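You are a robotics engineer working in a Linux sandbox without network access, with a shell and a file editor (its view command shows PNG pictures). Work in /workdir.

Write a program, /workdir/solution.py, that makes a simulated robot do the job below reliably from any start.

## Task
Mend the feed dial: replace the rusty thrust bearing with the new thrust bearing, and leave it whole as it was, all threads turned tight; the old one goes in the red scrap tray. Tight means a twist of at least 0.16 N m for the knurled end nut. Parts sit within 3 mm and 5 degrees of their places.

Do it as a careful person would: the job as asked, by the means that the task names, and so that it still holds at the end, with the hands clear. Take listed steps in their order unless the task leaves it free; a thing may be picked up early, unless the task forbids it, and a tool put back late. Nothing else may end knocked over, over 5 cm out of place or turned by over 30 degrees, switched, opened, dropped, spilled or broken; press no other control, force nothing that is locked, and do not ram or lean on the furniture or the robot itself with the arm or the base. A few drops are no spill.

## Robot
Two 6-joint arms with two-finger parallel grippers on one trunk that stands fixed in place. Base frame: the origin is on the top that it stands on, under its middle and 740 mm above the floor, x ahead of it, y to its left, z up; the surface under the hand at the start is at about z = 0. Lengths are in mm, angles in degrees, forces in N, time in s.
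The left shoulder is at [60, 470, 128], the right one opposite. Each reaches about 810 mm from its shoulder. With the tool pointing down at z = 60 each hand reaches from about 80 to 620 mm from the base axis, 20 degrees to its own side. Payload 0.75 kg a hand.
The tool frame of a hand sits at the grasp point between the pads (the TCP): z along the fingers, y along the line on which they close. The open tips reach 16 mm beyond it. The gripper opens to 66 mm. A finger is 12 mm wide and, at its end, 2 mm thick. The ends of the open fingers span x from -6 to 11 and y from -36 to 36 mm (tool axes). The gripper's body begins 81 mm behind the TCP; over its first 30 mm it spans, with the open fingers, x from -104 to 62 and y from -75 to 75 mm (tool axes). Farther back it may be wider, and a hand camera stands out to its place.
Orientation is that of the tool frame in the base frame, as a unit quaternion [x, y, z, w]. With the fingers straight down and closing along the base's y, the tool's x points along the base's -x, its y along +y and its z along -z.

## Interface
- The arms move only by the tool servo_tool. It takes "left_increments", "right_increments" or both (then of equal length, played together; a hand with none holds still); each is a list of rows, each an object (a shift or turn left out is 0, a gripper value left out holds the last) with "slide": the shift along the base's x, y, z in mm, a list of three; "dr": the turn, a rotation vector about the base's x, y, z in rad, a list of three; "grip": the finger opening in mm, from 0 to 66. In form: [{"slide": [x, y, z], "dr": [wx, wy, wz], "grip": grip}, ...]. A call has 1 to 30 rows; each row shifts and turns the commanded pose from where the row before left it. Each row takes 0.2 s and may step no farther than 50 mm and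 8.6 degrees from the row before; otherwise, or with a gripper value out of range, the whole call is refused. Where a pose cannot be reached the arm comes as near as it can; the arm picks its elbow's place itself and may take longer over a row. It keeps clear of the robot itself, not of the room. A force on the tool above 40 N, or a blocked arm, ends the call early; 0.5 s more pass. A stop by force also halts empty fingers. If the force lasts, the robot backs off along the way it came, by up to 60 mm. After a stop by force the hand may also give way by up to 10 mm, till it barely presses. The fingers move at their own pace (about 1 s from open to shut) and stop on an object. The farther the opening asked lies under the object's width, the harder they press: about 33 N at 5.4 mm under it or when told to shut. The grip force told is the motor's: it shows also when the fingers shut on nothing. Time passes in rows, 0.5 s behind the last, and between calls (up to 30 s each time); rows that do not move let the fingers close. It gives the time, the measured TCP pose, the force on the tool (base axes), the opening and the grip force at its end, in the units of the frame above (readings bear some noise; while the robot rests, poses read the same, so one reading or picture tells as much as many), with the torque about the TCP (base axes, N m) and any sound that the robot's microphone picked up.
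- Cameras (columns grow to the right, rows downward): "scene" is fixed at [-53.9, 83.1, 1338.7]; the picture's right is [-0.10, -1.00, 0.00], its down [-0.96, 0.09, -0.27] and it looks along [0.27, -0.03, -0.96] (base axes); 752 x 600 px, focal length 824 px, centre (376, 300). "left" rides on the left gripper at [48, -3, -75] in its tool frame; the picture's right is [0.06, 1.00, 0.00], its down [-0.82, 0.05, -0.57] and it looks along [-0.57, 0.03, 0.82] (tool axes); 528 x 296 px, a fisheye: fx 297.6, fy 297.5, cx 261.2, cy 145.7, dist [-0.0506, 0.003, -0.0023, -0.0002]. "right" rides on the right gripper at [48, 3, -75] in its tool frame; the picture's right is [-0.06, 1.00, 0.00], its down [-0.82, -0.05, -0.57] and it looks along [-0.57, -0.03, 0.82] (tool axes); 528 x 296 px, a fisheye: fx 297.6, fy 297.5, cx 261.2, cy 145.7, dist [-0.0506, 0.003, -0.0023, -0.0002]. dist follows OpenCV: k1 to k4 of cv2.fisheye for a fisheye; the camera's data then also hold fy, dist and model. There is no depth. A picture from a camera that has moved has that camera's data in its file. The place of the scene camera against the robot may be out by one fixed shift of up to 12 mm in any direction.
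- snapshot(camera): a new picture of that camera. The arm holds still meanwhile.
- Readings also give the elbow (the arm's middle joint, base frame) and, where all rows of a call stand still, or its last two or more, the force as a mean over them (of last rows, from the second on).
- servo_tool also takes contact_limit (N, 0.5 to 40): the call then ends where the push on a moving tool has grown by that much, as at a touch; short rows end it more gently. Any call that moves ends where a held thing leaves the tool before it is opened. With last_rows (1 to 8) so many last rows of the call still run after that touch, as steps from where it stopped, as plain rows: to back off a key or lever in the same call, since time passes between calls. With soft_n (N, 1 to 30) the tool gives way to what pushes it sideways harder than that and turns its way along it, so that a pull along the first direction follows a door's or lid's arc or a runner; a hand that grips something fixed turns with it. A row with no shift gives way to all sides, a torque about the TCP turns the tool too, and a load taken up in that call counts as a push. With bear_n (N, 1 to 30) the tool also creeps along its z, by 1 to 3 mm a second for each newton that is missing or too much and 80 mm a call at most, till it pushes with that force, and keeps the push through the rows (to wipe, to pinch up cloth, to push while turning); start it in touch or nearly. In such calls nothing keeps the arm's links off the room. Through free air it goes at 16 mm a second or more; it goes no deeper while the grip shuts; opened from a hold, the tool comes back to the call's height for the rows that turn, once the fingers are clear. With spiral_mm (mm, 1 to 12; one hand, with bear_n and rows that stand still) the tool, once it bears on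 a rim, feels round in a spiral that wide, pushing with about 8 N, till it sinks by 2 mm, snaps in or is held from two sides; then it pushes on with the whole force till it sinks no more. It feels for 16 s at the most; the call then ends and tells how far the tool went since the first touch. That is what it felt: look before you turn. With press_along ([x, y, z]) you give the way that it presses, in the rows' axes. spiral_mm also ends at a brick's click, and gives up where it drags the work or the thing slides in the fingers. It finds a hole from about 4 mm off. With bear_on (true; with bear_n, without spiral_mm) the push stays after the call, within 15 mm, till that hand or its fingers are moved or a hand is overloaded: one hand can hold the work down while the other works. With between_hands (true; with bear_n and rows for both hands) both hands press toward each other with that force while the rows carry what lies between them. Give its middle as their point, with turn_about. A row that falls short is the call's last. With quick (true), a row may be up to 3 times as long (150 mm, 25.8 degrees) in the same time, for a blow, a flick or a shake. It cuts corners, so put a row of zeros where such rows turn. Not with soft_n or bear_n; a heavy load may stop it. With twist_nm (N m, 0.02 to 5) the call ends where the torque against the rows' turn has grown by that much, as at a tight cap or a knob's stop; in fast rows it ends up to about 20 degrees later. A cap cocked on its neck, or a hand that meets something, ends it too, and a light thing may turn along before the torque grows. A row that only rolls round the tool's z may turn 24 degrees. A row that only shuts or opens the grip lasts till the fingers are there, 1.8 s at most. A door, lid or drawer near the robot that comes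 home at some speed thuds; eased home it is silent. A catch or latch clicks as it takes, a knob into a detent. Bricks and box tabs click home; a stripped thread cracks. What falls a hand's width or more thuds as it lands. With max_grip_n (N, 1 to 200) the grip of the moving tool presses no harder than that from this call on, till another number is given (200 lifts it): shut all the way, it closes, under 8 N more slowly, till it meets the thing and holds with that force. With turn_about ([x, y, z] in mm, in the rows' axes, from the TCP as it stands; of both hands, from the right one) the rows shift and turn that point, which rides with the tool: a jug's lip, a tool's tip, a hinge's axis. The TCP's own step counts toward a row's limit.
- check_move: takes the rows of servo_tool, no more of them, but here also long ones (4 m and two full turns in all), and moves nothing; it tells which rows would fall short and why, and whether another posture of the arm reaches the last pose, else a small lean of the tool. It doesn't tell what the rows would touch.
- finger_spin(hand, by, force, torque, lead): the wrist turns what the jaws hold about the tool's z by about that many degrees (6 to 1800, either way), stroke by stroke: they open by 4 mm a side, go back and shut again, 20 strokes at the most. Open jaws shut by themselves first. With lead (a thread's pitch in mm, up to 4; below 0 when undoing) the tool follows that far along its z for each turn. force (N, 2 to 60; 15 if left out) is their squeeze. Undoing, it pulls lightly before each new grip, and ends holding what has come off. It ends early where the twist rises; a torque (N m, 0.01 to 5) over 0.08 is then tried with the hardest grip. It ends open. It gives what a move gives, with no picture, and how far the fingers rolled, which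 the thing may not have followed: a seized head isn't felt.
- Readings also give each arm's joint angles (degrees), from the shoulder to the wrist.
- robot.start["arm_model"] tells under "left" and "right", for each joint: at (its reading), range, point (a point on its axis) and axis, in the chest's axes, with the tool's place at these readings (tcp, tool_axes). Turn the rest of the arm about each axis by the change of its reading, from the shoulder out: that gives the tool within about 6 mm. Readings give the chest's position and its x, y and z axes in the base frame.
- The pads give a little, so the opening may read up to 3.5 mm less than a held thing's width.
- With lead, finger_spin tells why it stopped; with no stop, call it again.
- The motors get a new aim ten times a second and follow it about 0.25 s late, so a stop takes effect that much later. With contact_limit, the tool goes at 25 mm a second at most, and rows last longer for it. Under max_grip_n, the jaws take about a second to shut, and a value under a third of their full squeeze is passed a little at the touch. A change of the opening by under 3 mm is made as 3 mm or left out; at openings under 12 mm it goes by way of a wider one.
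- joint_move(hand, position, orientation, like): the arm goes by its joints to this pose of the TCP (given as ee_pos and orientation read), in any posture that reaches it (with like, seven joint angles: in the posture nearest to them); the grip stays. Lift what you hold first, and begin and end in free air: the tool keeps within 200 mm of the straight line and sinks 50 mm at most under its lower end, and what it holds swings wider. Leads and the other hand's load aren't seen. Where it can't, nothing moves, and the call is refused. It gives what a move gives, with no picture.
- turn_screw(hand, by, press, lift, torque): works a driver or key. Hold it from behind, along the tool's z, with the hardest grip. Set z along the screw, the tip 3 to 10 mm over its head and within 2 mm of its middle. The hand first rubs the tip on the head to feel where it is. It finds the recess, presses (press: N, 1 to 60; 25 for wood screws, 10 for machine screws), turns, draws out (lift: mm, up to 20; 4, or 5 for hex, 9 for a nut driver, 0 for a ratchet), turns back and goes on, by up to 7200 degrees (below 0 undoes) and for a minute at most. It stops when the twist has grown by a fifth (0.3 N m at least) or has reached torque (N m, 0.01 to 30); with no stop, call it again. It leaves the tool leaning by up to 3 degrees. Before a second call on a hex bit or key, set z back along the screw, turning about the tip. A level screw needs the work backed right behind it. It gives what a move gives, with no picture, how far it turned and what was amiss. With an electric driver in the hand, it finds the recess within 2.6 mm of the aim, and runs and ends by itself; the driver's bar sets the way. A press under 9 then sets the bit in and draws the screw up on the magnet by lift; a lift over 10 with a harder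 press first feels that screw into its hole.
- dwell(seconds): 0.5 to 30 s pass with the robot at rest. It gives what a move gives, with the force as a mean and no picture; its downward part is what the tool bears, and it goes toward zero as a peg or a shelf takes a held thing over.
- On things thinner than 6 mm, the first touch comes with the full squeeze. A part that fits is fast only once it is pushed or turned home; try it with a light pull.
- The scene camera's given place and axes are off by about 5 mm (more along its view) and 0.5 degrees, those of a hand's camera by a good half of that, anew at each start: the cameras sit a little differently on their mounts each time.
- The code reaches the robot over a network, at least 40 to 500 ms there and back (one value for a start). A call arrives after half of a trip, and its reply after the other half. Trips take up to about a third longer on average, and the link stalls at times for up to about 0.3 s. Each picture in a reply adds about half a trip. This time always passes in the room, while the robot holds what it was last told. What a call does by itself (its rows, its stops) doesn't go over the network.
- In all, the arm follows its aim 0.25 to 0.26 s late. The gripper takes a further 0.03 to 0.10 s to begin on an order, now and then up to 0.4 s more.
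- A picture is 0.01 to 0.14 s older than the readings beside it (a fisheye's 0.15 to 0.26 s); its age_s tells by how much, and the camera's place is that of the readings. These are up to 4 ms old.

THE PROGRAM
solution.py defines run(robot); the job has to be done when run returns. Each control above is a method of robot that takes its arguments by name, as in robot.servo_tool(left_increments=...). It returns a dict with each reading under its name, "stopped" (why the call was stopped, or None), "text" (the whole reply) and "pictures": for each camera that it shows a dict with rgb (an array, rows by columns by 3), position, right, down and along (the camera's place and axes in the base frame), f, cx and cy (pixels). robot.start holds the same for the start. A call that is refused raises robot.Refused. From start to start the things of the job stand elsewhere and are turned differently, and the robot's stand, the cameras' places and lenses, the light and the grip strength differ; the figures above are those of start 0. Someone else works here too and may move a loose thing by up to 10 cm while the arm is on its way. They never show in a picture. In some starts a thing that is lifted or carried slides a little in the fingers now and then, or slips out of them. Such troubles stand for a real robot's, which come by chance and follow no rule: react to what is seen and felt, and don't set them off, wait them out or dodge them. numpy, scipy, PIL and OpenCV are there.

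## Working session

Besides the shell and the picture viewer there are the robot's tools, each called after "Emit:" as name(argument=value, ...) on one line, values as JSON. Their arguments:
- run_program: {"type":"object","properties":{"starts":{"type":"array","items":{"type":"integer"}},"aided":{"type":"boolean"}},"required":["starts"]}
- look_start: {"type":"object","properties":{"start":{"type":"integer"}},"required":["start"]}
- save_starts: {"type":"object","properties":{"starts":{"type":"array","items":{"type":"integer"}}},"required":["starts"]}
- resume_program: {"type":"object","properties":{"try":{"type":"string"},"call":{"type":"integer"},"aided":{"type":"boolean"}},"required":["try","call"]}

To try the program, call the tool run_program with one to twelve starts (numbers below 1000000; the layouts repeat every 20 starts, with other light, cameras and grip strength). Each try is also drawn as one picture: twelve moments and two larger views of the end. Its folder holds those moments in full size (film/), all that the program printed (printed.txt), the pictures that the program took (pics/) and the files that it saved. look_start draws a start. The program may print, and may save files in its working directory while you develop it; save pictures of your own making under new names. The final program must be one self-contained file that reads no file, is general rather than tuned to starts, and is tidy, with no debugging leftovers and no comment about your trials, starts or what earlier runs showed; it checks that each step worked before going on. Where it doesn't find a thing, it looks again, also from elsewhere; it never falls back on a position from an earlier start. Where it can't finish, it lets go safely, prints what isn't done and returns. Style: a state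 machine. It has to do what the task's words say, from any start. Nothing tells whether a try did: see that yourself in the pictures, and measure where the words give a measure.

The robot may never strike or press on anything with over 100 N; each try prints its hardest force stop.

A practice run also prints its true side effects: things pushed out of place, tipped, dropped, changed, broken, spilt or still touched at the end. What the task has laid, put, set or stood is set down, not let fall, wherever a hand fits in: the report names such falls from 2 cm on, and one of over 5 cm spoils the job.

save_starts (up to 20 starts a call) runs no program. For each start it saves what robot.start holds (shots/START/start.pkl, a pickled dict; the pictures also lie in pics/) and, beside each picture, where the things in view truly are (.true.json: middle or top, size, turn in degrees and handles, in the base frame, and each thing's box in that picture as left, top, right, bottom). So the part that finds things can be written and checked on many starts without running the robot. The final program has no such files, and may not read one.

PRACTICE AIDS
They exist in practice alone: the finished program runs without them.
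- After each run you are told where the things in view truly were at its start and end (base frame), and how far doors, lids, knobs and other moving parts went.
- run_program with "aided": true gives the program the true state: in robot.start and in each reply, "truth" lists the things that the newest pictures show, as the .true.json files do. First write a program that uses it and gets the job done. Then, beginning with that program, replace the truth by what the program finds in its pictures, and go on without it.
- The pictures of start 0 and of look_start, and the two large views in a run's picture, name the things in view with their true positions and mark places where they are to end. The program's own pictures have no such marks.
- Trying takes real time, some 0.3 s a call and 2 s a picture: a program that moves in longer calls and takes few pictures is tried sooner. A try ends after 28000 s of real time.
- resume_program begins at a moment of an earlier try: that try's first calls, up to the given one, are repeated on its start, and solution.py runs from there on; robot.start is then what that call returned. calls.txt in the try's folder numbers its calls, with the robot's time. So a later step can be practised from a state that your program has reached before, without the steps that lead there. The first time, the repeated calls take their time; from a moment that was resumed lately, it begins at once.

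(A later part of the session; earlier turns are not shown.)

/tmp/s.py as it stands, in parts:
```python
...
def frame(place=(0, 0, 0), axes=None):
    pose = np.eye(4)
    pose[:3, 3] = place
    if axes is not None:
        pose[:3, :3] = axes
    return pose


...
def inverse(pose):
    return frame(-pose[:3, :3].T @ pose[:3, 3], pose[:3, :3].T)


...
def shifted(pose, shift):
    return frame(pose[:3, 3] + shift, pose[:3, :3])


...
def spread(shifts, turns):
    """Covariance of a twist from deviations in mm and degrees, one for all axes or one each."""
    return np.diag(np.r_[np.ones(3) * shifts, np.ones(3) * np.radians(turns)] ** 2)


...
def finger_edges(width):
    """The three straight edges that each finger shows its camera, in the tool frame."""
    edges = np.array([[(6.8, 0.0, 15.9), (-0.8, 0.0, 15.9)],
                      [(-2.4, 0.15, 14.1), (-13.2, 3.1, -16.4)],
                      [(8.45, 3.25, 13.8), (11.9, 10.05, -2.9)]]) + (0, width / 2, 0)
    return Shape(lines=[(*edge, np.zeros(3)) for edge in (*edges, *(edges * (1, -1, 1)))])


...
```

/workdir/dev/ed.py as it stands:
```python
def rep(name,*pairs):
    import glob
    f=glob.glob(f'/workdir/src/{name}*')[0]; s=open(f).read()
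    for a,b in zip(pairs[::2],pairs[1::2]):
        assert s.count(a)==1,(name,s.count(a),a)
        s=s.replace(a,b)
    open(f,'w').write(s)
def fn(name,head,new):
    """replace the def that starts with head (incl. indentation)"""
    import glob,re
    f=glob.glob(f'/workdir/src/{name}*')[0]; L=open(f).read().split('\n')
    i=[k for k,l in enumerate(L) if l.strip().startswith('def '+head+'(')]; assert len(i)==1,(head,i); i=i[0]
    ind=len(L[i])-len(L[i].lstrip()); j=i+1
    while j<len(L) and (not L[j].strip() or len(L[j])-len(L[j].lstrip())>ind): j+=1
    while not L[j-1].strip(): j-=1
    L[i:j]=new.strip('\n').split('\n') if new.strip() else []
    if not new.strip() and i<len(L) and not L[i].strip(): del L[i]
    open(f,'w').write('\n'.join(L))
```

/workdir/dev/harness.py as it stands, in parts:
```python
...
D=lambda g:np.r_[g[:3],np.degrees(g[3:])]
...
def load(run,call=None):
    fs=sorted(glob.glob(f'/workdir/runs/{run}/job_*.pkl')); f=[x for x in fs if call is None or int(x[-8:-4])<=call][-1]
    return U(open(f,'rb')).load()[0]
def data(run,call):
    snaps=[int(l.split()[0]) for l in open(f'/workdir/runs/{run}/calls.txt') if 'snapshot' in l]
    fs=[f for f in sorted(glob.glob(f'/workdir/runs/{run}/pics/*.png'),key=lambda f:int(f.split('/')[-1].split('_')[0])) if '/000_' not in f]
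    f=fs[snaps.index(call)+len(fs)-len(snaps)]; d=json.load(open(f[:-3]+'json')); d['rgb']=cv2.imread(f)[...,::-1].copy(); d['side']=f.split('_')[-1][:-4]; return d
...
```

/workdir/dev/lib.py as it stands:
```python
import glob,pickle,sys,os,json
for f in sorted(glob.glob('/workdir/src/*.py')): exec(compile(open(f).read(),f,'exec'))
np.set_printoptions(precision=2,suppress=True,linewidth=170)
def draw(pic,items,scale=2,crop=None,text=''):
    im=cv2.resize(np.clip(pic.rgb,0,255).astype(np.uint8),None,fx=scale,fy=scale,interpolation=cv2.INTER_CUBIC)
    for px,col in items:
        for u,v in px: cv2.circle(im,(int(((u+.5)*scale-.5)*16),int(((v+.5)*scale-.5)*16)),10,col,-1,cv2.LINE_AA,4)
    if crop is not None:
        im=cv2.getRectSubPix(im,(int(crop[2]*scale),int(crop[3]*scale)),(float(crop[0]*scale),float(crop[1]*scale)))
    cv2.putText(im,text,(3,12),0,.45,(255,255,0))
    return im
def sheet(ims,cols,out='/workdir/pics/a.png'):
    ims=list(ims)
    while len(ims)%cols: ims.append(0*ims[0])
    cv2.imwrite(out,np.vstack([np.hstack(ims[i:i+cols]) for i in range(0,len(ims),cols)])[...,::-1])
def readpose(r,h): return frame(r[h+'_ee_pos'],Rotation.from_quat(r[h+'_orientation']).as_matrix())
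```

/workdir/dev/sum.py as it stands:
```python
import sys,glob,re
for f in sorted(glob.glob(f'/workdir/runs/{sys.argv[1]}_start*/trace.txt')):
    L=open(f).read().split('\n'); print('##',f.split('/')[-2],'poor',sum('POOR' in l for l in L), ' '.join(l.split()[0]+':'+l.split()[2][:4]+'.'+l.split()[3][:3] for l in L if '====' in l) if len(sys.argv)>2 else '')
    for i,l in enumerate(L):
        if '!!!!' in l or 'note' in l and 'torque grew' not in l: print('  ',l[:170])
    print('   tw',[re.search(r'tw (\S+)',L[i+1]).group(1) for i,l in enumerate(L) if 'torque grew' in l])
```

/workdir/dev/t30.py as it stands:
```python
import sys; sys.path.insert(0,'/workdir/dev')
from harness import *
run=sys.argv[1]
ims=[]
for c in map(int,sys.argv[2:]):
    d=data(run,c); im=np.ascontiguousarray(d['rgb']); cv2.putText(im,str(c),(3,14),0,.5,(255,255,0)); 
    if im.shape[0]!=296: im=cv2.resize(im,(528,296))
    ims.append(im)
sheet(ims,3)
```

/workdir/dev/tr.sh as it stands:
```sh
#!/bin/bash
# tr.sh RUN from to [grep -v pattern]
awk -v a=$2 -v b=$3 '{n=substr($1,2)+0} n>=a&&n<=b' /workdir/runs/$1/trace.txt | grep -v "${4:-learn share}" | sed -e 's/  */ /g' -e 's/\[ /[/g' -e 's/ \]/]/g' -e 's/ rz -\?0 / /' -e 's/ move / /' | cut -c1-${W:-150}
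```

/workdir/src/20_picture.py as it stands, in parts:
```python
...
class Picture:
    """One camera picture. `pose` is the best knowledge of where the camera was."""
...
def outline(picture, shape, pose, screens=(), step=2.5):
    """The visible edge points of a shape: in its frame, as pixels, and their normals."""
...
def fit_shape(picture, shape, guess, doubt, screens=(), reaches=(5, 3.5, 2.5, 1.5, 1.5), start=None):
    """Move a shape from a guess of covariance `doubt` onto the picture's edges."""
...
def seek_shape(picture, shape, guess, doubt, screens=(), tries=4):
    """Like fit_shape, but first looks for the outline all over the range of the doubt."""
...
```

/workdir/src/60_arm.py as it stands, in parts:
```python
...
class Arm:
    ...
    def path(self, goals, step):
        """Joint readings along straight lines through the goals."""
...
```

```bash
cd /workdir; python dev/sum.py 022 x | cut -c1-900 | grep -A12 -E "106|124" | grep -v "^--" | head -50; grep -h "find " runs/022_start{106,120,123,125}/trace.txt | grep -v LOST | cut -c1-150
```

```text
## 022_start106 poor 0 #0:SURV.Non #14:SEAR.Non #17:UNSC.end #123:PARK.end #124:RECO.end #124:SEAR.end #127:INSP.cra #137:PULL.cra #160:PARK.cra #170:PULL.loc #189:PARK.loc #200:PULL.dru #224:PARK.dru #235:PULL.rus #258:PARK.rus #268:PICK.rus #292:SCRA.rus #303:PICK.new #319:PARK.new #330:PICK.new #343:PUT_.new #380:PICK.dru #394:PUT_.dru #431:PICK.loc #446:PUT_.loc #478:PICK.cra #490:PUT_.cra #518:PICK.end #531:PUT_.end #555:TIGH.end #655:INSP.end #665:TIGH.end #698:INSP.end #708:TIGH.end #741:INSP.end #751:TIGH.end #786:INSP.end #796:TIGH.end #828:INSP.end #838:TIGH.end #872:INSP.end #882:TIGH.end #917:INSP.end #927:TIGH.end #965:INSP.end #975:TIGH.end #1009:INSP.end #1019:TIGH.end #1047:INSP.end #1057:TIGH.end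 #1057:GIVE.end
   #124    note stopped in row 9 (right hand): the held thing left the tool; the commanded pose is now the measured one ['heard: thud', 'stopped in row 9 (right hand): the h
   #124 !!!! Setback('the end nut has slipped out of the fingers')
   tw ['0.32', '0.28', '0.28', '0.18', '0.27', '0.30', '0.15', '0.26', '0.27', '0.25', '0.29', '0.26', '0.27', '0.30', '0.26', '0.23', '0.31', '0.23', '0.27', '0.28']
## 022_start107 poor 0 #0:SURV.Non #14:SEAR.Non #17:UNSC.end #122:PARK.end #132:PULL.cra #155:PARK.cra #166:PULL.loc #187:PARK.loc #199:PULL.dru #226:PARK.dru #238:PULL.rus #266:PARK.rus #276:PICK.rus #310:SCRA.rus #321:PICK.new #335:PUT_.new #373:PICK.dru #385:PUT_.dru #422:PICK.loc #434:PUT_.loc #466:PICK.cra #480:PUT_.cra #511:PICK.end #523:PUT_.end #548:TIGH.end #646:INSP.end #656:FINI.end
   tw ['0.34', '0.15']
## 022_start116 poor 3 #0:SURV.Non #14:SEAR.Non #17:UNSC.end #134:PARK.end #145:PULL.cra #168:PARK.cra #179:PULL.loc #198:PARK.loc #209:PULL.dru #235:PARK.dru #246:PULL.rus #270:PARK.rus #281:PICK.rus #306:SCRA.rus #317:PICK.new #333:PUT_.new #374:PICK.dru #390:PUT_.dru #426:PICK.loc #439:PUT_.loc #474:PICK.cra #487:PUT_.cra #519:PICK.end #532:PUT_.end #561:TIGH.end #672:INSP.end #682:FINI.end
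   tw ['0.34', '0.17']
## 022_start120 poor 1 #0:SURV.Non #14:SEAR.Non #17:UNSC.end #114:PARK.end #125:PULL.cra #145:PARK.cra #156:PULL.loc #174:PARK.loc #184:PULL.dru #212:PARK.dru #223:PULL.rus #249:PARK.rus #260:PICK.rus #289:SCRA.rus #301:PICK.new #307:RECO.new #319:SEAR.new #322:PICK.new #337:PUT_.new #354:RECO.new #358:SEAR.new #362:PICK.dru #374:PUT_.dru #410:PICK.loc #428:PUT_.loc #465:PICK.cra #477:PUT_.cra #509:PICK.end #525:PUT_.end #551:TIGH.end #663:INSP.end #673:FINI.end
   #307 !!!! Setback('the new bearing is not seen where it was')
   #338    note None ['right hand out of reach, approached as far as the arm can: row 25 (row 25: the arm is stretched; short by 4.0 mm and 7.0 degrees)']
   #354 !!!! Setback('the new bearing has slipped out of the fingers')
   tw ['0.36', '0.06']
## 022_start121 poor 4 #0:SURV.Non #14:SEAR.Non #17:UNSC.end #117:PARK.end #127:PULL.cra #152:PARK.cra #163:PULL.loc #187:PARK.loc #197:PULL.dru #217:PARK.dru #227:PULL.rus #250:PARK.rus #261:PICK.rus #285:SCRA.rus #296:PICK.new #302:RECO.new #314:SEAR.new #317:PICK.new #329:PUT_.new #367:PICK.dru #383:PUT_.dru #419:PICK.loc #431:PUT_.loc #468:PICK.cra #483:PUT_.cra #516:PICK.end #531:PUT_.end #562:TIGH.end #660:INSP.end #670:FINI.end
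   #302 !!!! Setback('the new bearing is not seen where it was')
## 022_start124 poor 0 #0:SURV.Non #14:SEAR.Non #17:UNSC.end #149:PARK.end #159:PULL.cra #171:RECO.cra #177:INSP.cra #187:PULL.cra #205:RECO.cra #211:INSP.cra #221:PULL.cra #235:RECO.cra #241:INSP.cra #251:PULL.cra #262:RECO.cra #268:INSP.cra #278:PULL.cra #294:RECO.cra #301:INSP.cra #311:PULL.cra #326:RECO.cra #332:INSP.cra #342:PULL.cra #359:RECO.cra #365:INSP.cra #375:PULL.cra #390:RECO.cra #396:INSP.cra #406:PULL.cra #419:RECO.cra #425:INSP.cra #435:PULL.cra #448:RECO.cra #454:INSP.cra #464:PULL.cra #464:GIVE.cra
   #171 !!!! Setback('the fingers did not close on the crank')
   #205 !!!! Setback('the fingers did not close on the crank')
   #235 !!!! Setback('the fingers did not close on the crank')
   #262 !!!! Setback('the fingers did not close on the crank')
   #294 !!!! Setback('the fingers did not close on the crank')
   #326 !!!! Setback('the fingers did not close on the crank')
   #359 !!!! Setback('the fingers did not close on the crank')
   #390 !!!! Setback('the fingers did not close on the crank')
   #419 !!!! Setback('the fingers did not close on the crank')
   #448 !!!! Setback('the fingers did not close on the crank')
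   tw ['-0.03']
## 022_start125 poor 1 #0:SURV.Non #14:SEAR.Non #17:UNSC.end #124:PARK.end #136:PULL.cra #153:PARK.cra #164:PULL.loc #180:PARK.loc #191:PULL.dru #218:PARK.dru #229:PULL.rus #245:RECO.rus #253:SEAR.rus #257:INSP.rus #266:PULL.rus #289:PARK.rus #300:PICK.rus #330:SCRA.rus #343:PICK.new #361:PUT_.new #397:PICK.dru #414:PUT_.dru #451:PICK.loc #463:PUT_.loc #492:PICK.cra #504:PUT_.cra #535:PICK.end #547:PUT_.end #571:TIGH.end #666:INSP.end #676:FINI.end
   #245 !!!! Setback('the rusty bearing has slipped out of the fingers')
   #568    note stopped in row 3 (right hand): it sank and bears again, or is held from two sides; the commanded pose is now the measured one ['the right tool went since the
   tw ['0.29', '0.18']
## 022_start128 poor 1 #0:SURV.Non #14:SEAR.Non #17:UNSC.end #117:PARK.end #128:PULL.cra #148:PARK.cra #159:PULL.loc #183:PARK.loc #194:PULL.dru #216:PARK.dru #227:PULL.rus #248:PARK.rus #258:PICK.rus #284:SCRA.rus #294:PICK.new #318:PUT_.new #352:PICK.dru #364:PUT_.dru #403:PICK.loc #419:PUT_.loc #453:PICK.cra #467:PUT_.cra #498:PICK.end #512:PUT_.end #535:TIGH.end #633:INSP.end #643:FINI.end
   tw ['0.34', '0.29']
#17    find new bearing TABLE [382.91  41.96   0.  ] ([375.0, 41.0, 6.0], 158.0, 0)
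#127    find end nut TABLE [ 240.32 -217.33    0.  ] None
#17    find new bearing TABLE [ 261.49 -101.73    0.  ] ([262.0, -99.0, 6.0], 177.0, 0)
#322    find new bearing TABLE [281.88 -19.33   0.  ] ([282.0, -17.0, 6.0], 178.0, 0)
#25    find new bearing TABLE [ 374.15 -163.33    0.  ] ([378.0, -164.0, 6.0], -58.0, 0)
#175    find crank TABLE [ 288.39 -258.45    0.  ] ([277.0, -267.0, 27.0], -129.0, 0)
#17    find new bearing TABLE [ 234.4  -103.45    0.  ] ([238.0, -106.0, 6.0], -114.0, 0)
```

```bash
cd /workdir && W=170 dev/tr.sh 022_start124 125 165
```

```text
#125 r roll turn_nut 3 [0 0 0] rz 30 -> [302.8 -75.9 166.1] yaw -63 lean 0.2 F [-0.1, -0.7, -19.4] tw 0.09 w 26.4 {'twist_nm': 0.22, 'bear_n': 3, 'press_along': [0, 0, 1]
#126 r roll turn_nut 10 [0 0 0] rz 134 -> [304.2 -74. 166.8] yaw 73 lean 2.2 F [13.7, 23.9, -0.1] tw 0.08 w 26.4 {'twist_nm': 0.22, 'bear_n': 3, 'press_along': [0, 0, 1]}
#127 r roll turn_nut 10 [0 0 0] rz 134 -> [302.1 -74.4 168.5] yaw -152 lean 0.9 F [1.2, 6.3, -2.8] tw -0.02 w 26.4 {'twist_nm': 0.22, 'bear_n': 3, 'press_along': [0, 0, 1
#128 r grip take_nut 1 [0 0 0] -> [305.6 -76.5 168.5] yaw -152 lean 0.9 F [6.6, 10.1, 0.5] tw -0.00 w 36.3 
#129 r creep 2 [0.3 0.4 7.3] -> [305.3 -77.3 172.3] yaw -152 lean 0.6 F [1.2, 0.7, -5.8] tw -0.05 w 36.3 
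#130 r creep 1 [-0.1 -0. 7.6] -> [305.5 -77.8 179.5] yaw -152 lean 0.9 F [2.4, 5.7, -3.9] tw 0.03 w 36.3 
#131 r roll take_nut 13 [0 0 0] rz -298 -> [302.5 -77.2 187.2] yaw -92 lean 1.4 F [-3.0, -5.8, -3.7] tw -0.02 w 36.3 
#132 on dial end nut True z 142.8 yaw -0.0 ([320.0, -80.0, 151.0], -111.0, 0)
#133 r settle 2 [2.2 0. -24.2] -> [304. -75.2 172.] yaw -92 lean 1.0 F [0.2, 0.9, 4.9] tw 0.07 w 36.3 
#134 r settle 2 [1. -1.1 -5.] -> [305.7 -76.4 166.6] yaw -92 lean 0.1 F [-1.3, -3.2, 1.7] tw -0.00 w 36.3 
#135 r grip take_nut 1 [0 0 0] -> [301.8 -75.8 166.] yaw -91 lean 0.4 F [-4.9, -4.6, 1.5] tw -0.02 w 26.4 
#136 note stopped in row 3 (right hand): the torque grew by the amount asked; the commanded pose is now the measured one ['stopped in row 3 (right hand): the torque grew 
#136 r roll turn_nut 3 [0 0 0] rz 30 -> [301.9 -76.3 165.9] yaw -87 lean 0.3 F [-3.6, -5.8, -4.6] tw -0.03 w 27.0 {'twist_nm': 0.22, 'bear_n': 3, 'press_along': [0, 0, 1]
#137 r grip take_nut 1 [0 0 0] -> [302.1 -76. 166.] yaw -88 lean 0.3 F [-0.5, 0.0, -0.1] tw -0.00 w 36.9 
#138 r creep 3 [0.3 0.4 9.8] -> [301.9 -76.6 171.3] yaw -88 lean 0.6 F [-3.8, -6.5, -4.2] tw 0.02 w 36.9 
#139 r creep 1 [-0.2 -0.3 8.6] -> [302.2 -76.5 173.9] yaw -88 lean 0.6 F [0.6, 0.7, -5.2] tw -0.00 w 36.9 
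#140 r roll take_nut 1 [0 0 0] rz 21 -> [300.4 -75.9 175.4] yaw -67 lean 0.6 F [1.3, 2.9, -4.4] tw -0.04 w 36.9 
#141 on dial end nut True z 142.0 yaw 0.0 ([320.0, -80.0, 151.0], -118.0, 0)
#142 r settle 2 [4.4 -1. -15.] -> [305.2 -76.7 171.3] yaw -67 lean 0.4 F [2.0, 4.5, 2.9] tw 0.05 w 36.9 
#143 r settle 2 [-0.7 0.9 -5.] -> [305.9 -76.6 168.9] yaw -66 lean 0.3 F [2.4, 3.5, 3.9] tw 0.05 w 36.9 
#144 r settle 2 [-0.4 0.3 -3.1] -> [305. -76.2 165.2] yaw -66 lean 0.3 F [2.5, 2.7, 4.7] tw -0.02 w 36.9 
#145 r grip take_nut 1 [0 0 0] -> [302.7 -76.4 164.5] yaw -66 lean 0.1 F [0.3, 0.1, 3.4] tw -0.01 w 26.7 
#146 r roll turn_nut 4 [0 0 0] rz -25 -> [301.7 -76.2 164.4] yaw -90 lean 0.4 F [-6.4, -10.7, -0.1] tw -0.04 w 26.7 {'twist_nm': 0.22, 'bear_n': 3, 'press_along': [0, 0, 
#147 r roll turn_nut 3 [0 0 0] rz 30 -> [302.9 -76.4 164.7] yaw -61 lean 0.4 F [-7.5, -10.4, -9.6] tw 0.03 w 26.7 {'twist_nm': 0.22, 'bear_n': 3, 'press_along': [0, 0, 1]
#148 r roll turn_nut 10 [0 0 0] rz 135 -> [306. -82.5 183.5] yaw 74 lean 2.4 F [-3.8, -6.0, -0.8] tw 0.01 w 26.7 {'twist_nm': 0.22, 'bear_n': 3, 'press_along': [0, 0, 1]}
#149 r grip seize 1 [0 0 0] -> [306. -82.5 183.5] yaw 74 lean 2.4 F [-2.1, -3.9, -0.5] tw -0.04 w 26.7 
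#149 ==== PARK end nut t 228.2
#150 r travel 7 [-94.8 -101.4 25.4] rz 41 -> [217.6 -180.3 205.9] yaw 115 lean 0.7 F [5.2, 8.9, 1.9] tw -0.02 w 26.7 
#151 r travel 7 [-3.3 -5.6 -130.7] rz 1 -> [214.5 -188.6 84.4] yaw 115 lean 0.3 F [1.2, 1.1, 4.0] tw 0.03 w 26.7 
#152 load end nut in hand [0.19 2.37 22.65] tilt [-0.07 -0.06] at [212.11 -190.18 61.33] yaw -179.6 true ([228.0, -196.0, 71.0], 63.0, 0)
#153 r set_down 4 [3.3 6.1 -36.2] -> [217.8 -182.2 46.9] yaw 115 lean 0.3 F [1.6, 1.0, 3.6] tw 0.03 w 26.7 
#154 r creep 2 [-0.1 -0. -8.] -> [217.5 -182.4 38.4] yaw 115 lean 0.2 F [1.5, 1.4, 3.6] tw 0.05 w 26.7 
#155 r creep 2 [-0.1 -0. -8.] -> [217.2 -182.8 31.6] yaw 115 lean 0.3 F [0.6, 1.6, 4.1] tw 0.06 w 26.7 
#156 r creep 2 [-0.6 0.2 -8.] -> [216.9 -182.9 25.5] yaw 115 lean 0.2 F [-0.3, -0.7, 13.7] tw -0.01 w 26.7 
#157 r grip release 1 [0 0 0] -> [221.2 -181. 25.5] yaw 114 lean 1.1 F [0.9, 0.6, 7.1] tw -0.06 w 36.9 
#158 r set_down 5 [2.6 3. 54.9] -> [216.4 -183.2 68.2] yaw 115 lean 0.3 F [1.6, 0.2, -7.3] tw -0.07 w 37.5 
#159 on table end nut True [214.87 -184.46 0.] 179.9 ([231.0, -191.0, 9.0], 65.0, 0)
#159 ==== PULL_OFF crank t 240.3
#160 r grip approach 1 [0 0 0] -> [216.4 -181.7 69.8] yaw 115 lean 0.1 F [2.9, 2.6, -6.5] tw 0.02 w 45.6 
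#161 r travel 9 [93. 36.6 130.3] rz -27 -> [305.3 -140.8 203.3] yaw 89 lean 0.5 F [-6.7, -9.6, -3.6] tw -0.03 w 45.6 
#162 r travel 1 [-3.7 -6.2 13.5] -> [303.8 -143.4 210.6] yaw 89 lean 0.4 F [7.9, 11.7, 2.6] tw 0.02 w 45.6 
#163 on dial crank True z 116.0 yaw -22.7 ([316.0, -84.0, 143.0], -138.0, 0)
#164 r travel 4 [3.8 76.6 -14.2] rz -23 -> [303.3 -71.7 201.8] yaw 67 lean 0.8 F [-8.0, -12.4, -6.2] tw -0.02 w 45.6 
#165 r travel 2 [2. -1.7 -34.5] -> [307. -70.5 171.] yaw 66 lean 0.2 F [0.1, 2.4, 3.9] tw 0.06 w 45.6 
```

```bash
cd /workdir && W=150 dev/tr.sh 022_start124 0 50 xxx | grep -v "travel\|settle"; W=150 dev/tr.sh 022_start124 166 206 | grep -v "travel\|creep"; grep "on dial end nut" runs/022_start124/trace.txt | cut -c1-100
```

```text
#0 ==== SURVEY None t 0.0
#5 learn share 0.82 n 427 innov [-9.29 0.84 2.17 0.48 -0.21 -0.15]
#8 learn share 0.74 n 346 innov [21.25 8.35 -7.42 0.12 -3.24 -3.54]
#8 learn share 0.84 n 113 innov [-1.36 -0.41 0.37 0.09 0.15 -0.06]
#8 on dial crank True z 116.0 yaw -0.2 ([320.0, -86.0, 143.0], -90.0, 0)
#8 learn share 0.84 n 125 innov [-0.04 0.5 -1.02 -0.02 -0.04 0.01]
#8 on dial end nut True z 134.6 yaw 0.0 ([320.0, -80.0, 144.0], -90.0, 0)
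#11 learn share 0.78 n 439 innov [4.47 0.46 2.29 0.58 -0.11 0.01]
#11 learn share 0.80 n 111 innov [1.29 -0.57 -1.87 0.01 0.03 0.25]
#11 on dial crank True z 116.0 yaw 0.1 ([320.0, -86.0, 143.0], -90.0, 0)
#11 learn share 0.74 n 140 innov [0.31 -0.41 0.27 -0.02 0.01 -0.02]
#11 on dial end nut True z 135.0 yaw 0.0 ([320.0, -80.0, 144.0], -90.0, 0)
#14 learn share 0.71 n 426 innov [-5.16 -1.77 -2.88 0.02 0.61 0.12]
#14 learn share 0.85 n 119 innov [-1.24 -0.19 -1.79 -0.29 -0.08 -0.39]
#14 on dial crank True z 116.0 yaw -0.3 ([320.0, -86.0, 143.0], -90.0, 0)
#14 learn share 0.94 n 144 innov [-1.65 0.79 -2.5 -0.05 -0.02 0.03]
#14 on dial end nut True z 134.8 yaw 0.0 ([320.0, -80.0, 144.0], -90.0, 0)
#14 calibrated right dial [304.91 -73.38 -0.01] ([320.0, -80.0, 144.0], -90.0, 0)
#14 ==== SEARCH None t 30.5
#17 find new bearing TABLE [89.99 45.45 0.] ([109.0, 45.0, 6.0], 63.0, 0)
#17 ==== UNSCREW end nut t 38.1
#18 r grip approach 1 [0 0 0] -> [229.1 -431.3 319.4] yaw 40 lean 0.3 F [4.7, -0.3, 3.8] tw -0.02 w 42.9 
#21 learn share 0.73 n 253 innov [1.8 1.66 1.8 0.27 -0.27 -0.08]
#21 learn share 0.83 n 143 innov [1.64 0.85 -0.83 -0.02 -0.03 -0.06]
#21 on dial end nut True z 135.4 yaw 0.0 ([320.0, -80.0, 144.0], -90.0, 0)
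#24 r grip approach 1 [0 0 0] -> [305.2 -72.5 182.5] yaw 59 lean 0.4 F [7.8, 11.6, 1.5] tw 0.02 w 36.9 
#29 r creep 4 [-0.9 -2.1 -17.6] -> [304.2 -73.4 167.3] yaw 60 lean 0.2 F [8.5, 13.0, 3.3] tw -0.00 w 36.9 
#30 r creep 3 [0.3 0.3 -19.7] -> [303.8 -74.2 158.2] yaw 59 lean 0.2 F [1.5, 2.5, 4.2] tw 0.04 w 36.9 
#31 r grip take_nut 1 [0 0 0] -> [303.8 -74.3 158.1] yaw 59 lean 0.2 F [2.4, 2.4, 4.2] tw 0.04 w 36.9 
#32 r creep 3 [0.1 0. 22.7] -> [304.3 -74.2 166.7] yaw 59 lean 0.2 F [0.3, -2.2, -5.5] tw -0.04 w 36.9 
#33 r roll take_nut 7 [0 0 0] rz -151 -> [303.3 -70.1 171.7] yaw -91 lean 0.5 F [-0.9, -1.8, -3.3] tw -0.02 w 36.9 
#34 learn share 0.77 n 257 innov [2.46 -2.6 -1.8 0.33 0.01 0.04]
#34 on dial end nut True z 135.6 yaw 0.0 ([320.0, -80.0, 144.0], -90.0, 0)
#37 r grip take_nut 1 [0 0 0] -> [302.9 -73.7 159.9] yaw -91 lean 0.5 F [5.7, 11.8, 0.4] tw -0.09 w 27.3 
#38 r roll turn_nut 3 [0 0 0] rz 30 -> [303.3 -74.8 160.2] yaw -63 lean 0.6 F [2.0, 4.8, 1.1] tw 0.27 w 26.4 {'twist_nm': 1.0}
#39 r roll turn_nut 10 [0 0 0] rz 134 -> [304.4 -73.3 160.6] yaw 74 lean 2.0 F [11.7, 21.6, 2.0] tw 0.05 w 26.4 {'twist_nm': 1.0}
#40 r roll turn_nut 10 [0 0 0] rz 134 -> [303.1 -73.5 160.9] yaw -151 lean 1.3 F [-0.1, 4.2, 0.8] tw 0.04 w 26.4 {'twist_nm': 1.0}
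#41 r grip take_nut 1 [0 0 0] -> [307.5 -76.6 160.7] yaw -151 lean 1.1 F [2.3, 4.0, -2.7] tw 0.01 w 36.6 
#42 r creep 3 [0.3 0.4 9.3] -> [306.8 -76.5 167.6] yaw -151 lean 0.9 F [-0.9, -2.6, -5.6] tw 0.01 w 36.3 
#43 r creep 1 [-0. -0.3 6.4] -> [307.7 -76.5 169.9] yaw -151 lean 1.0 F [2.5, 5.5, -4.7] tw -0.00 w 36.6 
#44 r roll take_nut 13 [0 0 0] rz -299 -> [305.7 -77.1 177.] yaw -92 lean 1.5 F [-2.9, -3.8, -4.8] tw -0.00 w 36.3 
#45 learn share 0.76 n 252 innov [0.99 -1.08 -2.13 0.1 -0.15 0.02]
#45 on dial end nut True z 136.5 yaw -0.0 ([320.0, -80.0, 145.0], 161.0, 0)
#48 r grip take_nut 1 [0 0 0] -> [302.5 -74.7 160.] yaw -91 lean 0.3 F [3.1, 4.6, 10.2] tw 0.02 w 26.4 
#49 r roll turn_nut 3 [0 0 0] rz 30 -> [302.9 -75.2 160.] yaw -62 lean 0.4 F [-0.9, -2.4, 2.3] tw 0.10 w 26.4 {'twist_nm': 1.0}
#50 r roll turn_nut 10 [0 0 0] rz 135 -> [304.2 -73.2 160.4] yaw 73 lean 2.0 F [9.8, 19.0, 10.6] tw 0.07 w 26.4 {'twist_nm': 1.0}
#166 r settle 2 [-1.9 -1.7 10.1] -> [306.3 -71.5 168.8] yaw 66 lean 0.3 F [9.3, 14.9, 2.5] tw 0.02 w 45.6 
#170 r grip seize 1 [0 0 0] -> [304.8 -71.3 136.7] yaw 67 lean 0.2 F [2.1, 3.0, 6.7] tw 0.07 w 37.2 
#171 r grip seize 1 [0 0 0] -> [305.1 -71.4 136.2] yaw 67 lean 0.3 F [0.6, 2.2, 4.9] tw 0.02 w 45.0 
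#171 !!!! Setback('the fingers did not close on the crank')
#171 ==== RECOVER crank t 256.0
#172 r grip recover 1 [0 0 0] -> [305.2 -71.2 136.1] yaw 67 lean 0.3 F [1.4, 1.5, 4.3] tw 0.04 w 55.2 
#177 ==== INSPECT crank t 263.7
#180 r grip dial_views 1 [0 0 0] -> [272.1 -152.8 208.7] yaw 69 lean 0.3 F [0.3, -0.3, 2.8] tw -0.00 w 66.0 
#181 loosen right sight_dial
#181 on dial crank True z 115.4 yaw -46.9 ([316.0, -84.0, 143.0], -137.0, 0)
#184 on dial crank True z 115.4 yaw -48.0 ([316.0, -84.0, 143.0], -137.0, 0)
#187 loosen right sight_dial
#187 on dial crank True z 114.7 yaw -47.3 ([316.0, -84.0, 143.0], -137.0, 0)
#187 calibrated right dial [304.05 -73.98 -0.01] ([231.0, -191.0, 9.0], 65.0, 0)
#187 ==== PULL_OFF crank t 282.6
#188 r grip approach 1 [0 0 0] -> [354.9 -117. 208.9] yaw 139 lean 0.5 F [7.9, 8.8, 0.8] tw 0.01 w 45.9 
#191 on dial crank True z 115.4 yaw -47.1 ([316.0, -84.0, 143.0], -137.0, 0)
#194 r settle 2 [-0.4 -1. -2.7] -> [305.5 -70.2 170.1] yaw 42 lean 0.2 F [0.5, 0.4, 5.4] tw -0.03 w 45.9 
#195 r settle 2 [-0.1 -2.3 10.8] -> [304.7 -70.6 167.8] yaw 43 lean 0.3 F [7.5, 13.1, 0.9] tw -0.00 w 45.9 
#196 r settle 2 [2.1 -0.9 4.5] rz -1 -> [305.2 -72.8 167.9] yaw 42 lean 0.4 F [0.6, 0.7, -6.3] tw -0.02 w 45.9 
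#200 r settle 2 [0.5 2. 2.9] -> [305.9 -73.3 135.4] yaw 42 lean 0.2 F [-7.9, -12.1, -3.0] tw 0.01 w 45.9 
#201 r settle 2 [-0.5 1.3 0.8] -> [305.1 -71.2 135.1] yaw 42 lean 0.5 F [-6.8, -12.5, -2.5] tw -0.00 w 45.9 
#202 r settle 2 [0.6 -2.1 9.4] -> [307.3 -71. 134.5] yaw 43 lean 0.1 F [10.5, 14.0, 0.5] tw 0.03 w 45.9 
#203 r settle 2 [-1.6 -1.8 1.5] -> [306.1 -72.4 137.1] yaw 43 lean 0.1 F [9.4, 14.9, -0.7] tw -0.03 w 45.9 
#204 r grip seize 1 [0 0 0] -> [306. -72.3 137.1] yaw 43 lean 0.1 F [9.1, 12.8, 0.5] tw -0.01 w 36.9 
#205 r grip seize 1 [0 0 0] -> [305.9 -72.3 137.1] yaw 43 lean 0.1 F [8.5, 12.1, -1.5] tw -0.02 w 45.9 
#205 !!!! Setback('the fingers did not close on the crank')
#205 ==== RECOVER crank t 308.7
#206 r grip recover 1 [0 0 0] -> [305.5 -72.6 136.6] yaw 43 lean 0.0 F [9.7, 14.6, 0.3] tw -0.01 w 55.8 
#8    on dial end nut True z 134.6 yaw 0.0 ([320.0, -80.0, 144.0], -90.0, 0)
#11    on dial end nut True z 135.0 yaw 0.0 ([320.0, -80.0, 144.0], -90.0, 0)
#14    on dial end nut True z 134.8 yaw 0.0 ([320.0, -80.0, 144.0], -90.0, 0)
#21    on dial end nut True z 135.4 yaw 0.0 ([320.0, -80.0, 144.0], -90.0, 0)
#34    on dial end nut True z 135.6 yaw 0.0 ([320.0, -80.0, 144.0], -90.0, 0)
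#45    on dial end nut True z 136.5 yaw -0.0 ([320.0, -80.0, 145.0], 161.0, 0)
#57    on dial end nut True z 137.7 yaw 0.0 ([320.0, -80.0, 146.0], 101.0, 0)
#70    on dial end nut True z 138.3 yaw -0.0 ([320.0, -80.0, 146.0], 3.0, 0)
#80    on dial end nut True z 139.1 yaw -0.0 ([320.0, -80.0, 146.0], -15.0, 0)
#90    on dial end nut True z 140.0 yaw -0.0 ([320.0, -80.0, 147.0], -96.0, 0)
#100    on dial end nut True z 140.8 yaw -0.0 ([320.0, -80.0, 148.0], 148.0, 0)
#110    on dial end nut True z 141.6 yaw -0.0 ([320.0, -80.0, 149.0], 79.0, 0)
#120    on dial end nut True z 142.4 yaw 0.0 ([320.0, -80.0, 150.0], -19.0, 0)
#132    on dial end nut True z 142.8 yaw -0.0 ([320.0, -80.0, 151.0], -111.0, 0)
#141    on dial end nut True z 142.0 yaw 0.0 ([320.0, -80.0, 151.0], -118.0, 0)
```

```bash
cd /workdir && python dev/t30.py 022_start124 8 11 14 21 163 180 183 186 191
```

```text
Traceback (most recent call last):
  File "/workdir/dev/t30.py", line 6, in <module>
    d=data(run,c); im=np.ascontiguousarray(d['rgb']); cv2.putText(im,str(c),(3,14),0,.5,(255,255,0));
  File "/workdir/dev/harness.py", line 80, in data
    f=fs[snaps.index(call)+len(fs)-len(snaps)]; d=json.load(open(f[:-3]+'json')); d['rgb']=cv2.imread(f)[...,::-1].copy(); d['side']=f.split('_')[-1][:-4]; return d
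         ~~~~~~~~~~~^^^^^^
ValueError: 180 is not in list
```

```bash
cd /workdir && cat > dev/t42.py <<'E'
import sys; sys.path.insert(0,'/workdir/dev')
from harness import *
for run in sorted(os.path.basename(r) for r in glob.glob('runs/02[12]_*')):
    job=load(run,0)
    print(run,[D(gap(a.mount,a.told_mount)).round(1).tolist() for a in job.bench.arms])
run='022_start124'; job=load(run,0); ims=[]
for a in job.bench.arms:
    f=f'runs/{run}/pics/000_{a.side}.png'
    if not os.path.exists(f): print(os.listdir(f'runs/{run}/pics')[:10]); break
    d=json.load(open(f[:-3]+'json')); d['rgb']=cv2.imread(f)[...,::-1].copy(); p=Picture(d); p.pose=a.mount
    ims.append(draw(p,[(outline(p,finger_edges(66),np.eye(4))[1],(255,0,0))],1.5))
a=job.bench.arms[1]
for c,w in ((11,66),(21,42.9),(34,36.9),(152,26.7)):
    p=Picture(data(run,c)); p.pose=a.mount
    ims.append(draw(p,[(outline(p,finger_edges(w),np.eye(4))[1],(255,0,0))],1.5))
sheet(ims,2)
E
python dev/t42.py
```

```text
021_start106 [[-2.1, 3.4, 3.8, -0.2, -0.0, 0.4], [-2.6, -2.4, 0.4, 0.1, -0.0, 0.1]]
021_start107 [[-1.0, 2.0, 0.3, -0.0, 0.1, -0.2], [-3.5, -0.1, 5.2, -0.1, -0.1, 0.1]]
021_start110 [[-3.0, 1.3, 1.4, 0.1, -0.1, -0.3], [0.6, 2.6, 1.6, 0.1, 0.0, -0.1]]
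021_start111 [[2.0, -1.6, -5.1, -0.1, 0.1, -0.1], [-2.5, 1.3, -0.3, -0.1, -0.1, 0.1]]
021_start112 [[-2.0, -3.0, 0.1, -0.0, -0.0, -0.0], [-1.1, 1.0, 0.7, 0.2, -0.1, -0.1]]
021_start114 [[0.2, -2.5, 1.1, 0.0, 0.0, -0.1], [2.6, 2.1, -3.4, -0.0, -0.0, 0.1]]
021_start116 [[-0.9, -2.7, 2.4, -0.1, -0.0, 0.2], [-1.5, -3.8, 1.7, -0.2, -0.0, 0.1]]
021_start119 [[1.3, 1.4, -2.3, -0.1, 0.1, 0.1], [-0.7, -0.6, 1.9, -0.1, 0.0, 0.3]]
022_start106 [[-2.1, 3.4, 3.8, -0.2, -0.0, 0.4], [-2.6, -2.4, 0.4, 0.1, -0.0, 0.1]]
022_start107 [[-1.0, 2.0, 0.3, -0.0, 0.1, -0.2], [-3.5, -0.1, 5.2, -0.1, -0.1, 0.1]]
022_start116 [[-0.9, -2.7, 2.4, -0.1, -0.0, 0.2], [-1.5, -3.8, 1.7, -0.2, -0.0, 0.1]]
022_start120 [[-2.3, 1.4, -0.1, -0.0, 0.1, -0.1], [-3.1, -0.1, 1.7, 0.1, 0.0, 0.1]]
022_start121 [[0.5, 0.7, 3.6, -0.0, 0.0, 0.0], [-4.0, 1.9, 2.2, 0.1, 0.0, 0.0]]
022_start122 [[-2.3, 1.1, 0.1, -0.0, 0.1, -0.2], [1.1, -0.5, -2.2, 0.1, 0.0, -0.0]]
022_start123 [[-0.4, -0.6, 0.2, -0.1, 0.0, 0.0], [-0.4, -2.8, 1.7, 0.0, 0.1, 0.2]]
022_start124 [[-1.7, -0.1, 1.7, -0.2, -0.0, 0.1], [-0.2, 2.9, 3.0, -0.2, -0.1, 0.7]]
022_start125 [[-2.7, 2.1, 3.9, 0.1, -0.1, -0.4], [-1.0, -2.1, -0.2, 0.1, 0.0, -0.1]]
022_start128 [[-6.3, 2.5, 1.3, -0.2, -0.0, -0.2], [-1.1, -1.1, 1.1, -0.0, 0.1, -0.1]]
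```

View /workdir/pics/a.png

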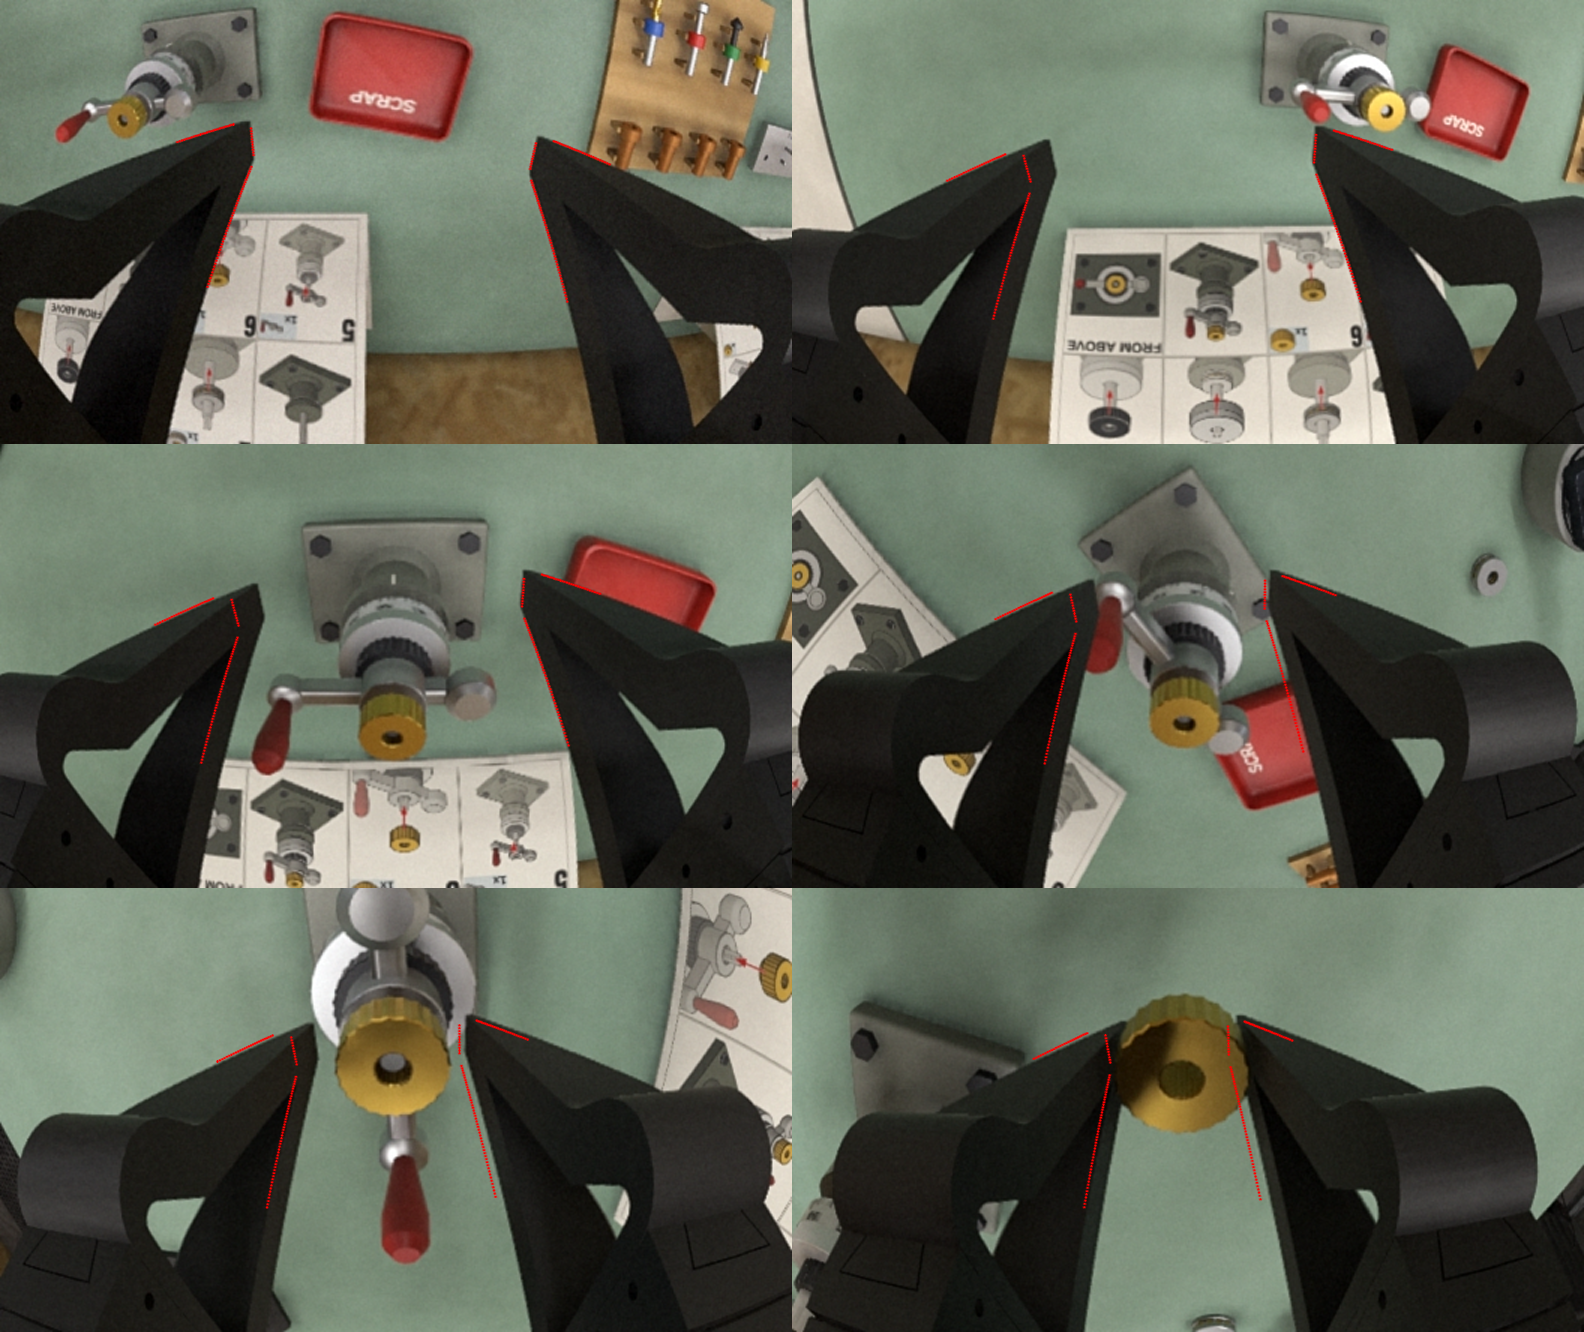

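Emit:
save_starts(starts=[200,201,202,203,204,205,206,207,208,209,210,211,212,213,214,215,216,217,218,219])

```text
shots/200: start.pkl, pics/000_scene.true.json, pics/000_right.true.json, pics/000_left.true.json
shots/201: start.pkl, pics/000_scene.true.json, pics/000_right.true.json, pics/000_left.true.json
shots/202: start.pkl, pics/000_scene.true.json, pics/000_right.true.json, pics/000_left.true.json
shots/203: start.pkl, pics/000_scene.true.json, pics/000_right.true.json, pics/000_left.true.json
shots/204: start.pkl, pics/000_scene.true.json, pics/000_right.true.json, pics/000_left.true.json
shots/205: start.pkl, pics/000_scene.true.json, pics/000_right.true.json, pics/000_left.true.json
shots/206: start.pkl, pics/000_scene.true.json, pics/000_right.true.json, pics/000_left.true.json
shots/207: start.pkl, pics/000_scene.true.json, pics/000_right.true.json, pics/000_left.true.json
shots/208: start.pkl, pics/000_scene.true.json, pics/000_right.true.json, pics/000_left.true.json
shots/209: start.pkl, pics/000_scene.true.json, pics/000_right.true.json, pics/000_left.true.json
shots/210: start.pkl, pics/000_scene.true.json, pics/000_right.true.json, pics/000_left.true.json
shots/211: start.pkl, pics/000_scene.true.json, pics/000_right.true.json, pics/000_left.true.json
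shots/212: start.pkl, pics/000_scene.true.json, pics/000_right.true.json, pics/000_left.true.json
shots/213: start.pkl, pics/000_scene.true.json, pics/000_right.true.json, pics/000_left.true.json
shots/214: start.pkl, pics/000_scene.true.json, pics/000_right.true.json, pics/000_left.true.json
shots/215: start.pkl, pics/000_scene.true.json, pics/000_right.true.json, pics/000_left.true.json
shots/216: start.pkl, pics/000_scene.true.json, pics/000_right.true.json, pics/000_left.true.json
shots/217: start.pkl, pics/000_scene.true.json, pics/000_right.true.json, pics/000_left.true.json
shots/218: start.pkl, pics/000_scene.true.json, pics/000_right.true.json, pics/000_left.true.json
shots/219: start.pkl, pics/000_scene.true.json, pics/000_right.true.json, pics/000_left.true.json
```

```bash
cd /workdir && cat > /tmp/e.py <<'E'
import sys; sys.path.insert(0,'/workdir/dev')
from ed import *
fn('60','find_mount','''
    def find_mount(self, picture):
        """Find how the camera sits on the hand from where it sees the open fingers."""
        picture.pose = self.told_mount
        fingers, guess, doubt = finger_edges(self.width), frame((1.5, 0, 0)), spread(2.5, 0.25)
        rough = max((seek_shape(picture, fingers, shifted(guess, depth * self.told_mount[:3, 2]), doubt)
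                     for depth in range(-9, 10, 3)), key=lambda fit: fit.share)
        fit = fit_shape(picture, fingers, guess, doubt, reaches=(2, 1.5, 1.5), start=rough.pose)
        self.mount = inverse(fit.pose) @ self.told_mount
''')
E
python /tmp/e.py; cat > dev/t43.py <<'E'
import sys; sys.path.insert(0,'/workdir/dev')
from harness import *
import lib
class Rb: pass
res=[]
def chk(tag,d,told):
    p=Picture(d); a=Arm.__new__(Arm); a.width=66; a.told_mount=told; a.find_mount(p)
    old=seek_shape(p, finger_edges(66), frame((1.5, 0, 0)), spread(2.2, 0.25))
    pose=told@inverse(a.mount); f=fit_shape(p,finger_edges(66),pose,spread(.01,.01),reaches=(1.5,))
    res.append(np.r_[f.share,old.share,D(gap(pose,np.eye(4)))])
    if f.share<.9 or norm(old.pose[:3,3]-pose[:3,3])>.7: print(tag,'%.2f old %.2f'%(f.share,old.share),D(gap(pose,np.eye(4))),old.pose[:3,3])
for f in sorted(glob.glob('shots/*/start.pkl')):
    s=pickle.load(open(f,'rb'))
    for h in ('left','right'):
        d=s['pictures'][h]; chk(f+h,d,inverse(readpose(s,h))@Picture(d).told)
for run in sorted(os.path.basename(r) for r in glob.glob('runs/02[12]_*')):
    for a in load(run,0).bench.arms:
        f=f'runs/{run}/pics/000_{a.side}.png'; d=json.load(open(f[:-3]+'json')); d['rgb']=cv2.imread(f)[...,::-1].copy(); chk(run+a.side,d,a.told_mount)
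res=np.array(res); print(len(res),res.mean(0),res.std(0),abs(res).max(0))
E
python dev/t43.py
```

```text
shots/11/start.pklleft 0.97 old 0.70 [ 6.43 -1.6  -4.5   0.28  0.   -0.06] [4.4  0.53 2.35]
shots/202/start.pklleft 0.98 old 0.74 [ 6.65 -2.62 -2.39  0.03  0.06  0.04] [ 6.04 -3.25 -0.31]
shots/206/start.pklright 0.99 old 0.74 [ 6.09  1.2  -3.92  0.2   0.01 -0.21] [ 5.13  0.11 -0.75]
shots/213/start.pklleft 0.99 old 0.69 [ 7.   -2.19 -4.32 -0.09  0.05  0.23] [ 5.76 -3.47 -0.13]
shots/3/start.pklleft 0.99 old 0.73 [ 5.67 -1.02 -4.57  0.    0.05  0.19] [4.13 0.64 0.51]
shots/4/start.pklleft 0.99 old 0.79 [ 3.68  1.12 -5.75  0.22  0.05 -0.06] [ 2.37 -0.02 -1.71]
021_start106left 0.95 old 0.66 [ 2.98 -2.37 -6.68  0.11 -0.   -0.05] [ 2.   -3.31 -3.69]
022_start106left 0.95 old 0.66 [ 2.98 -2.37 -6.68  0.11 -0.   -0.05] [ 2.   -3.31 -3.69]
022_start123left 0.90 old 0.90 [ 0.34  0.46 -0.02  0.08 -0.03 -0.  ] [ 0.34  0.46 -0.02]
022_start124right 0.99 old 0.75 [-3.61  0.12  8.19 -0.06 -0.04  0.27] [ 0.24 -2.6  -2.93]
116 [ 0.98  0.96  1.34  0.22 -0.52  0.02 -0.    0.  ] [0.02 0.07 2.21 1.84 2.64 0.1  0.05 0.16] [1.   1.   7.   5.03 8.19 0.28 0.14 0.47]
```

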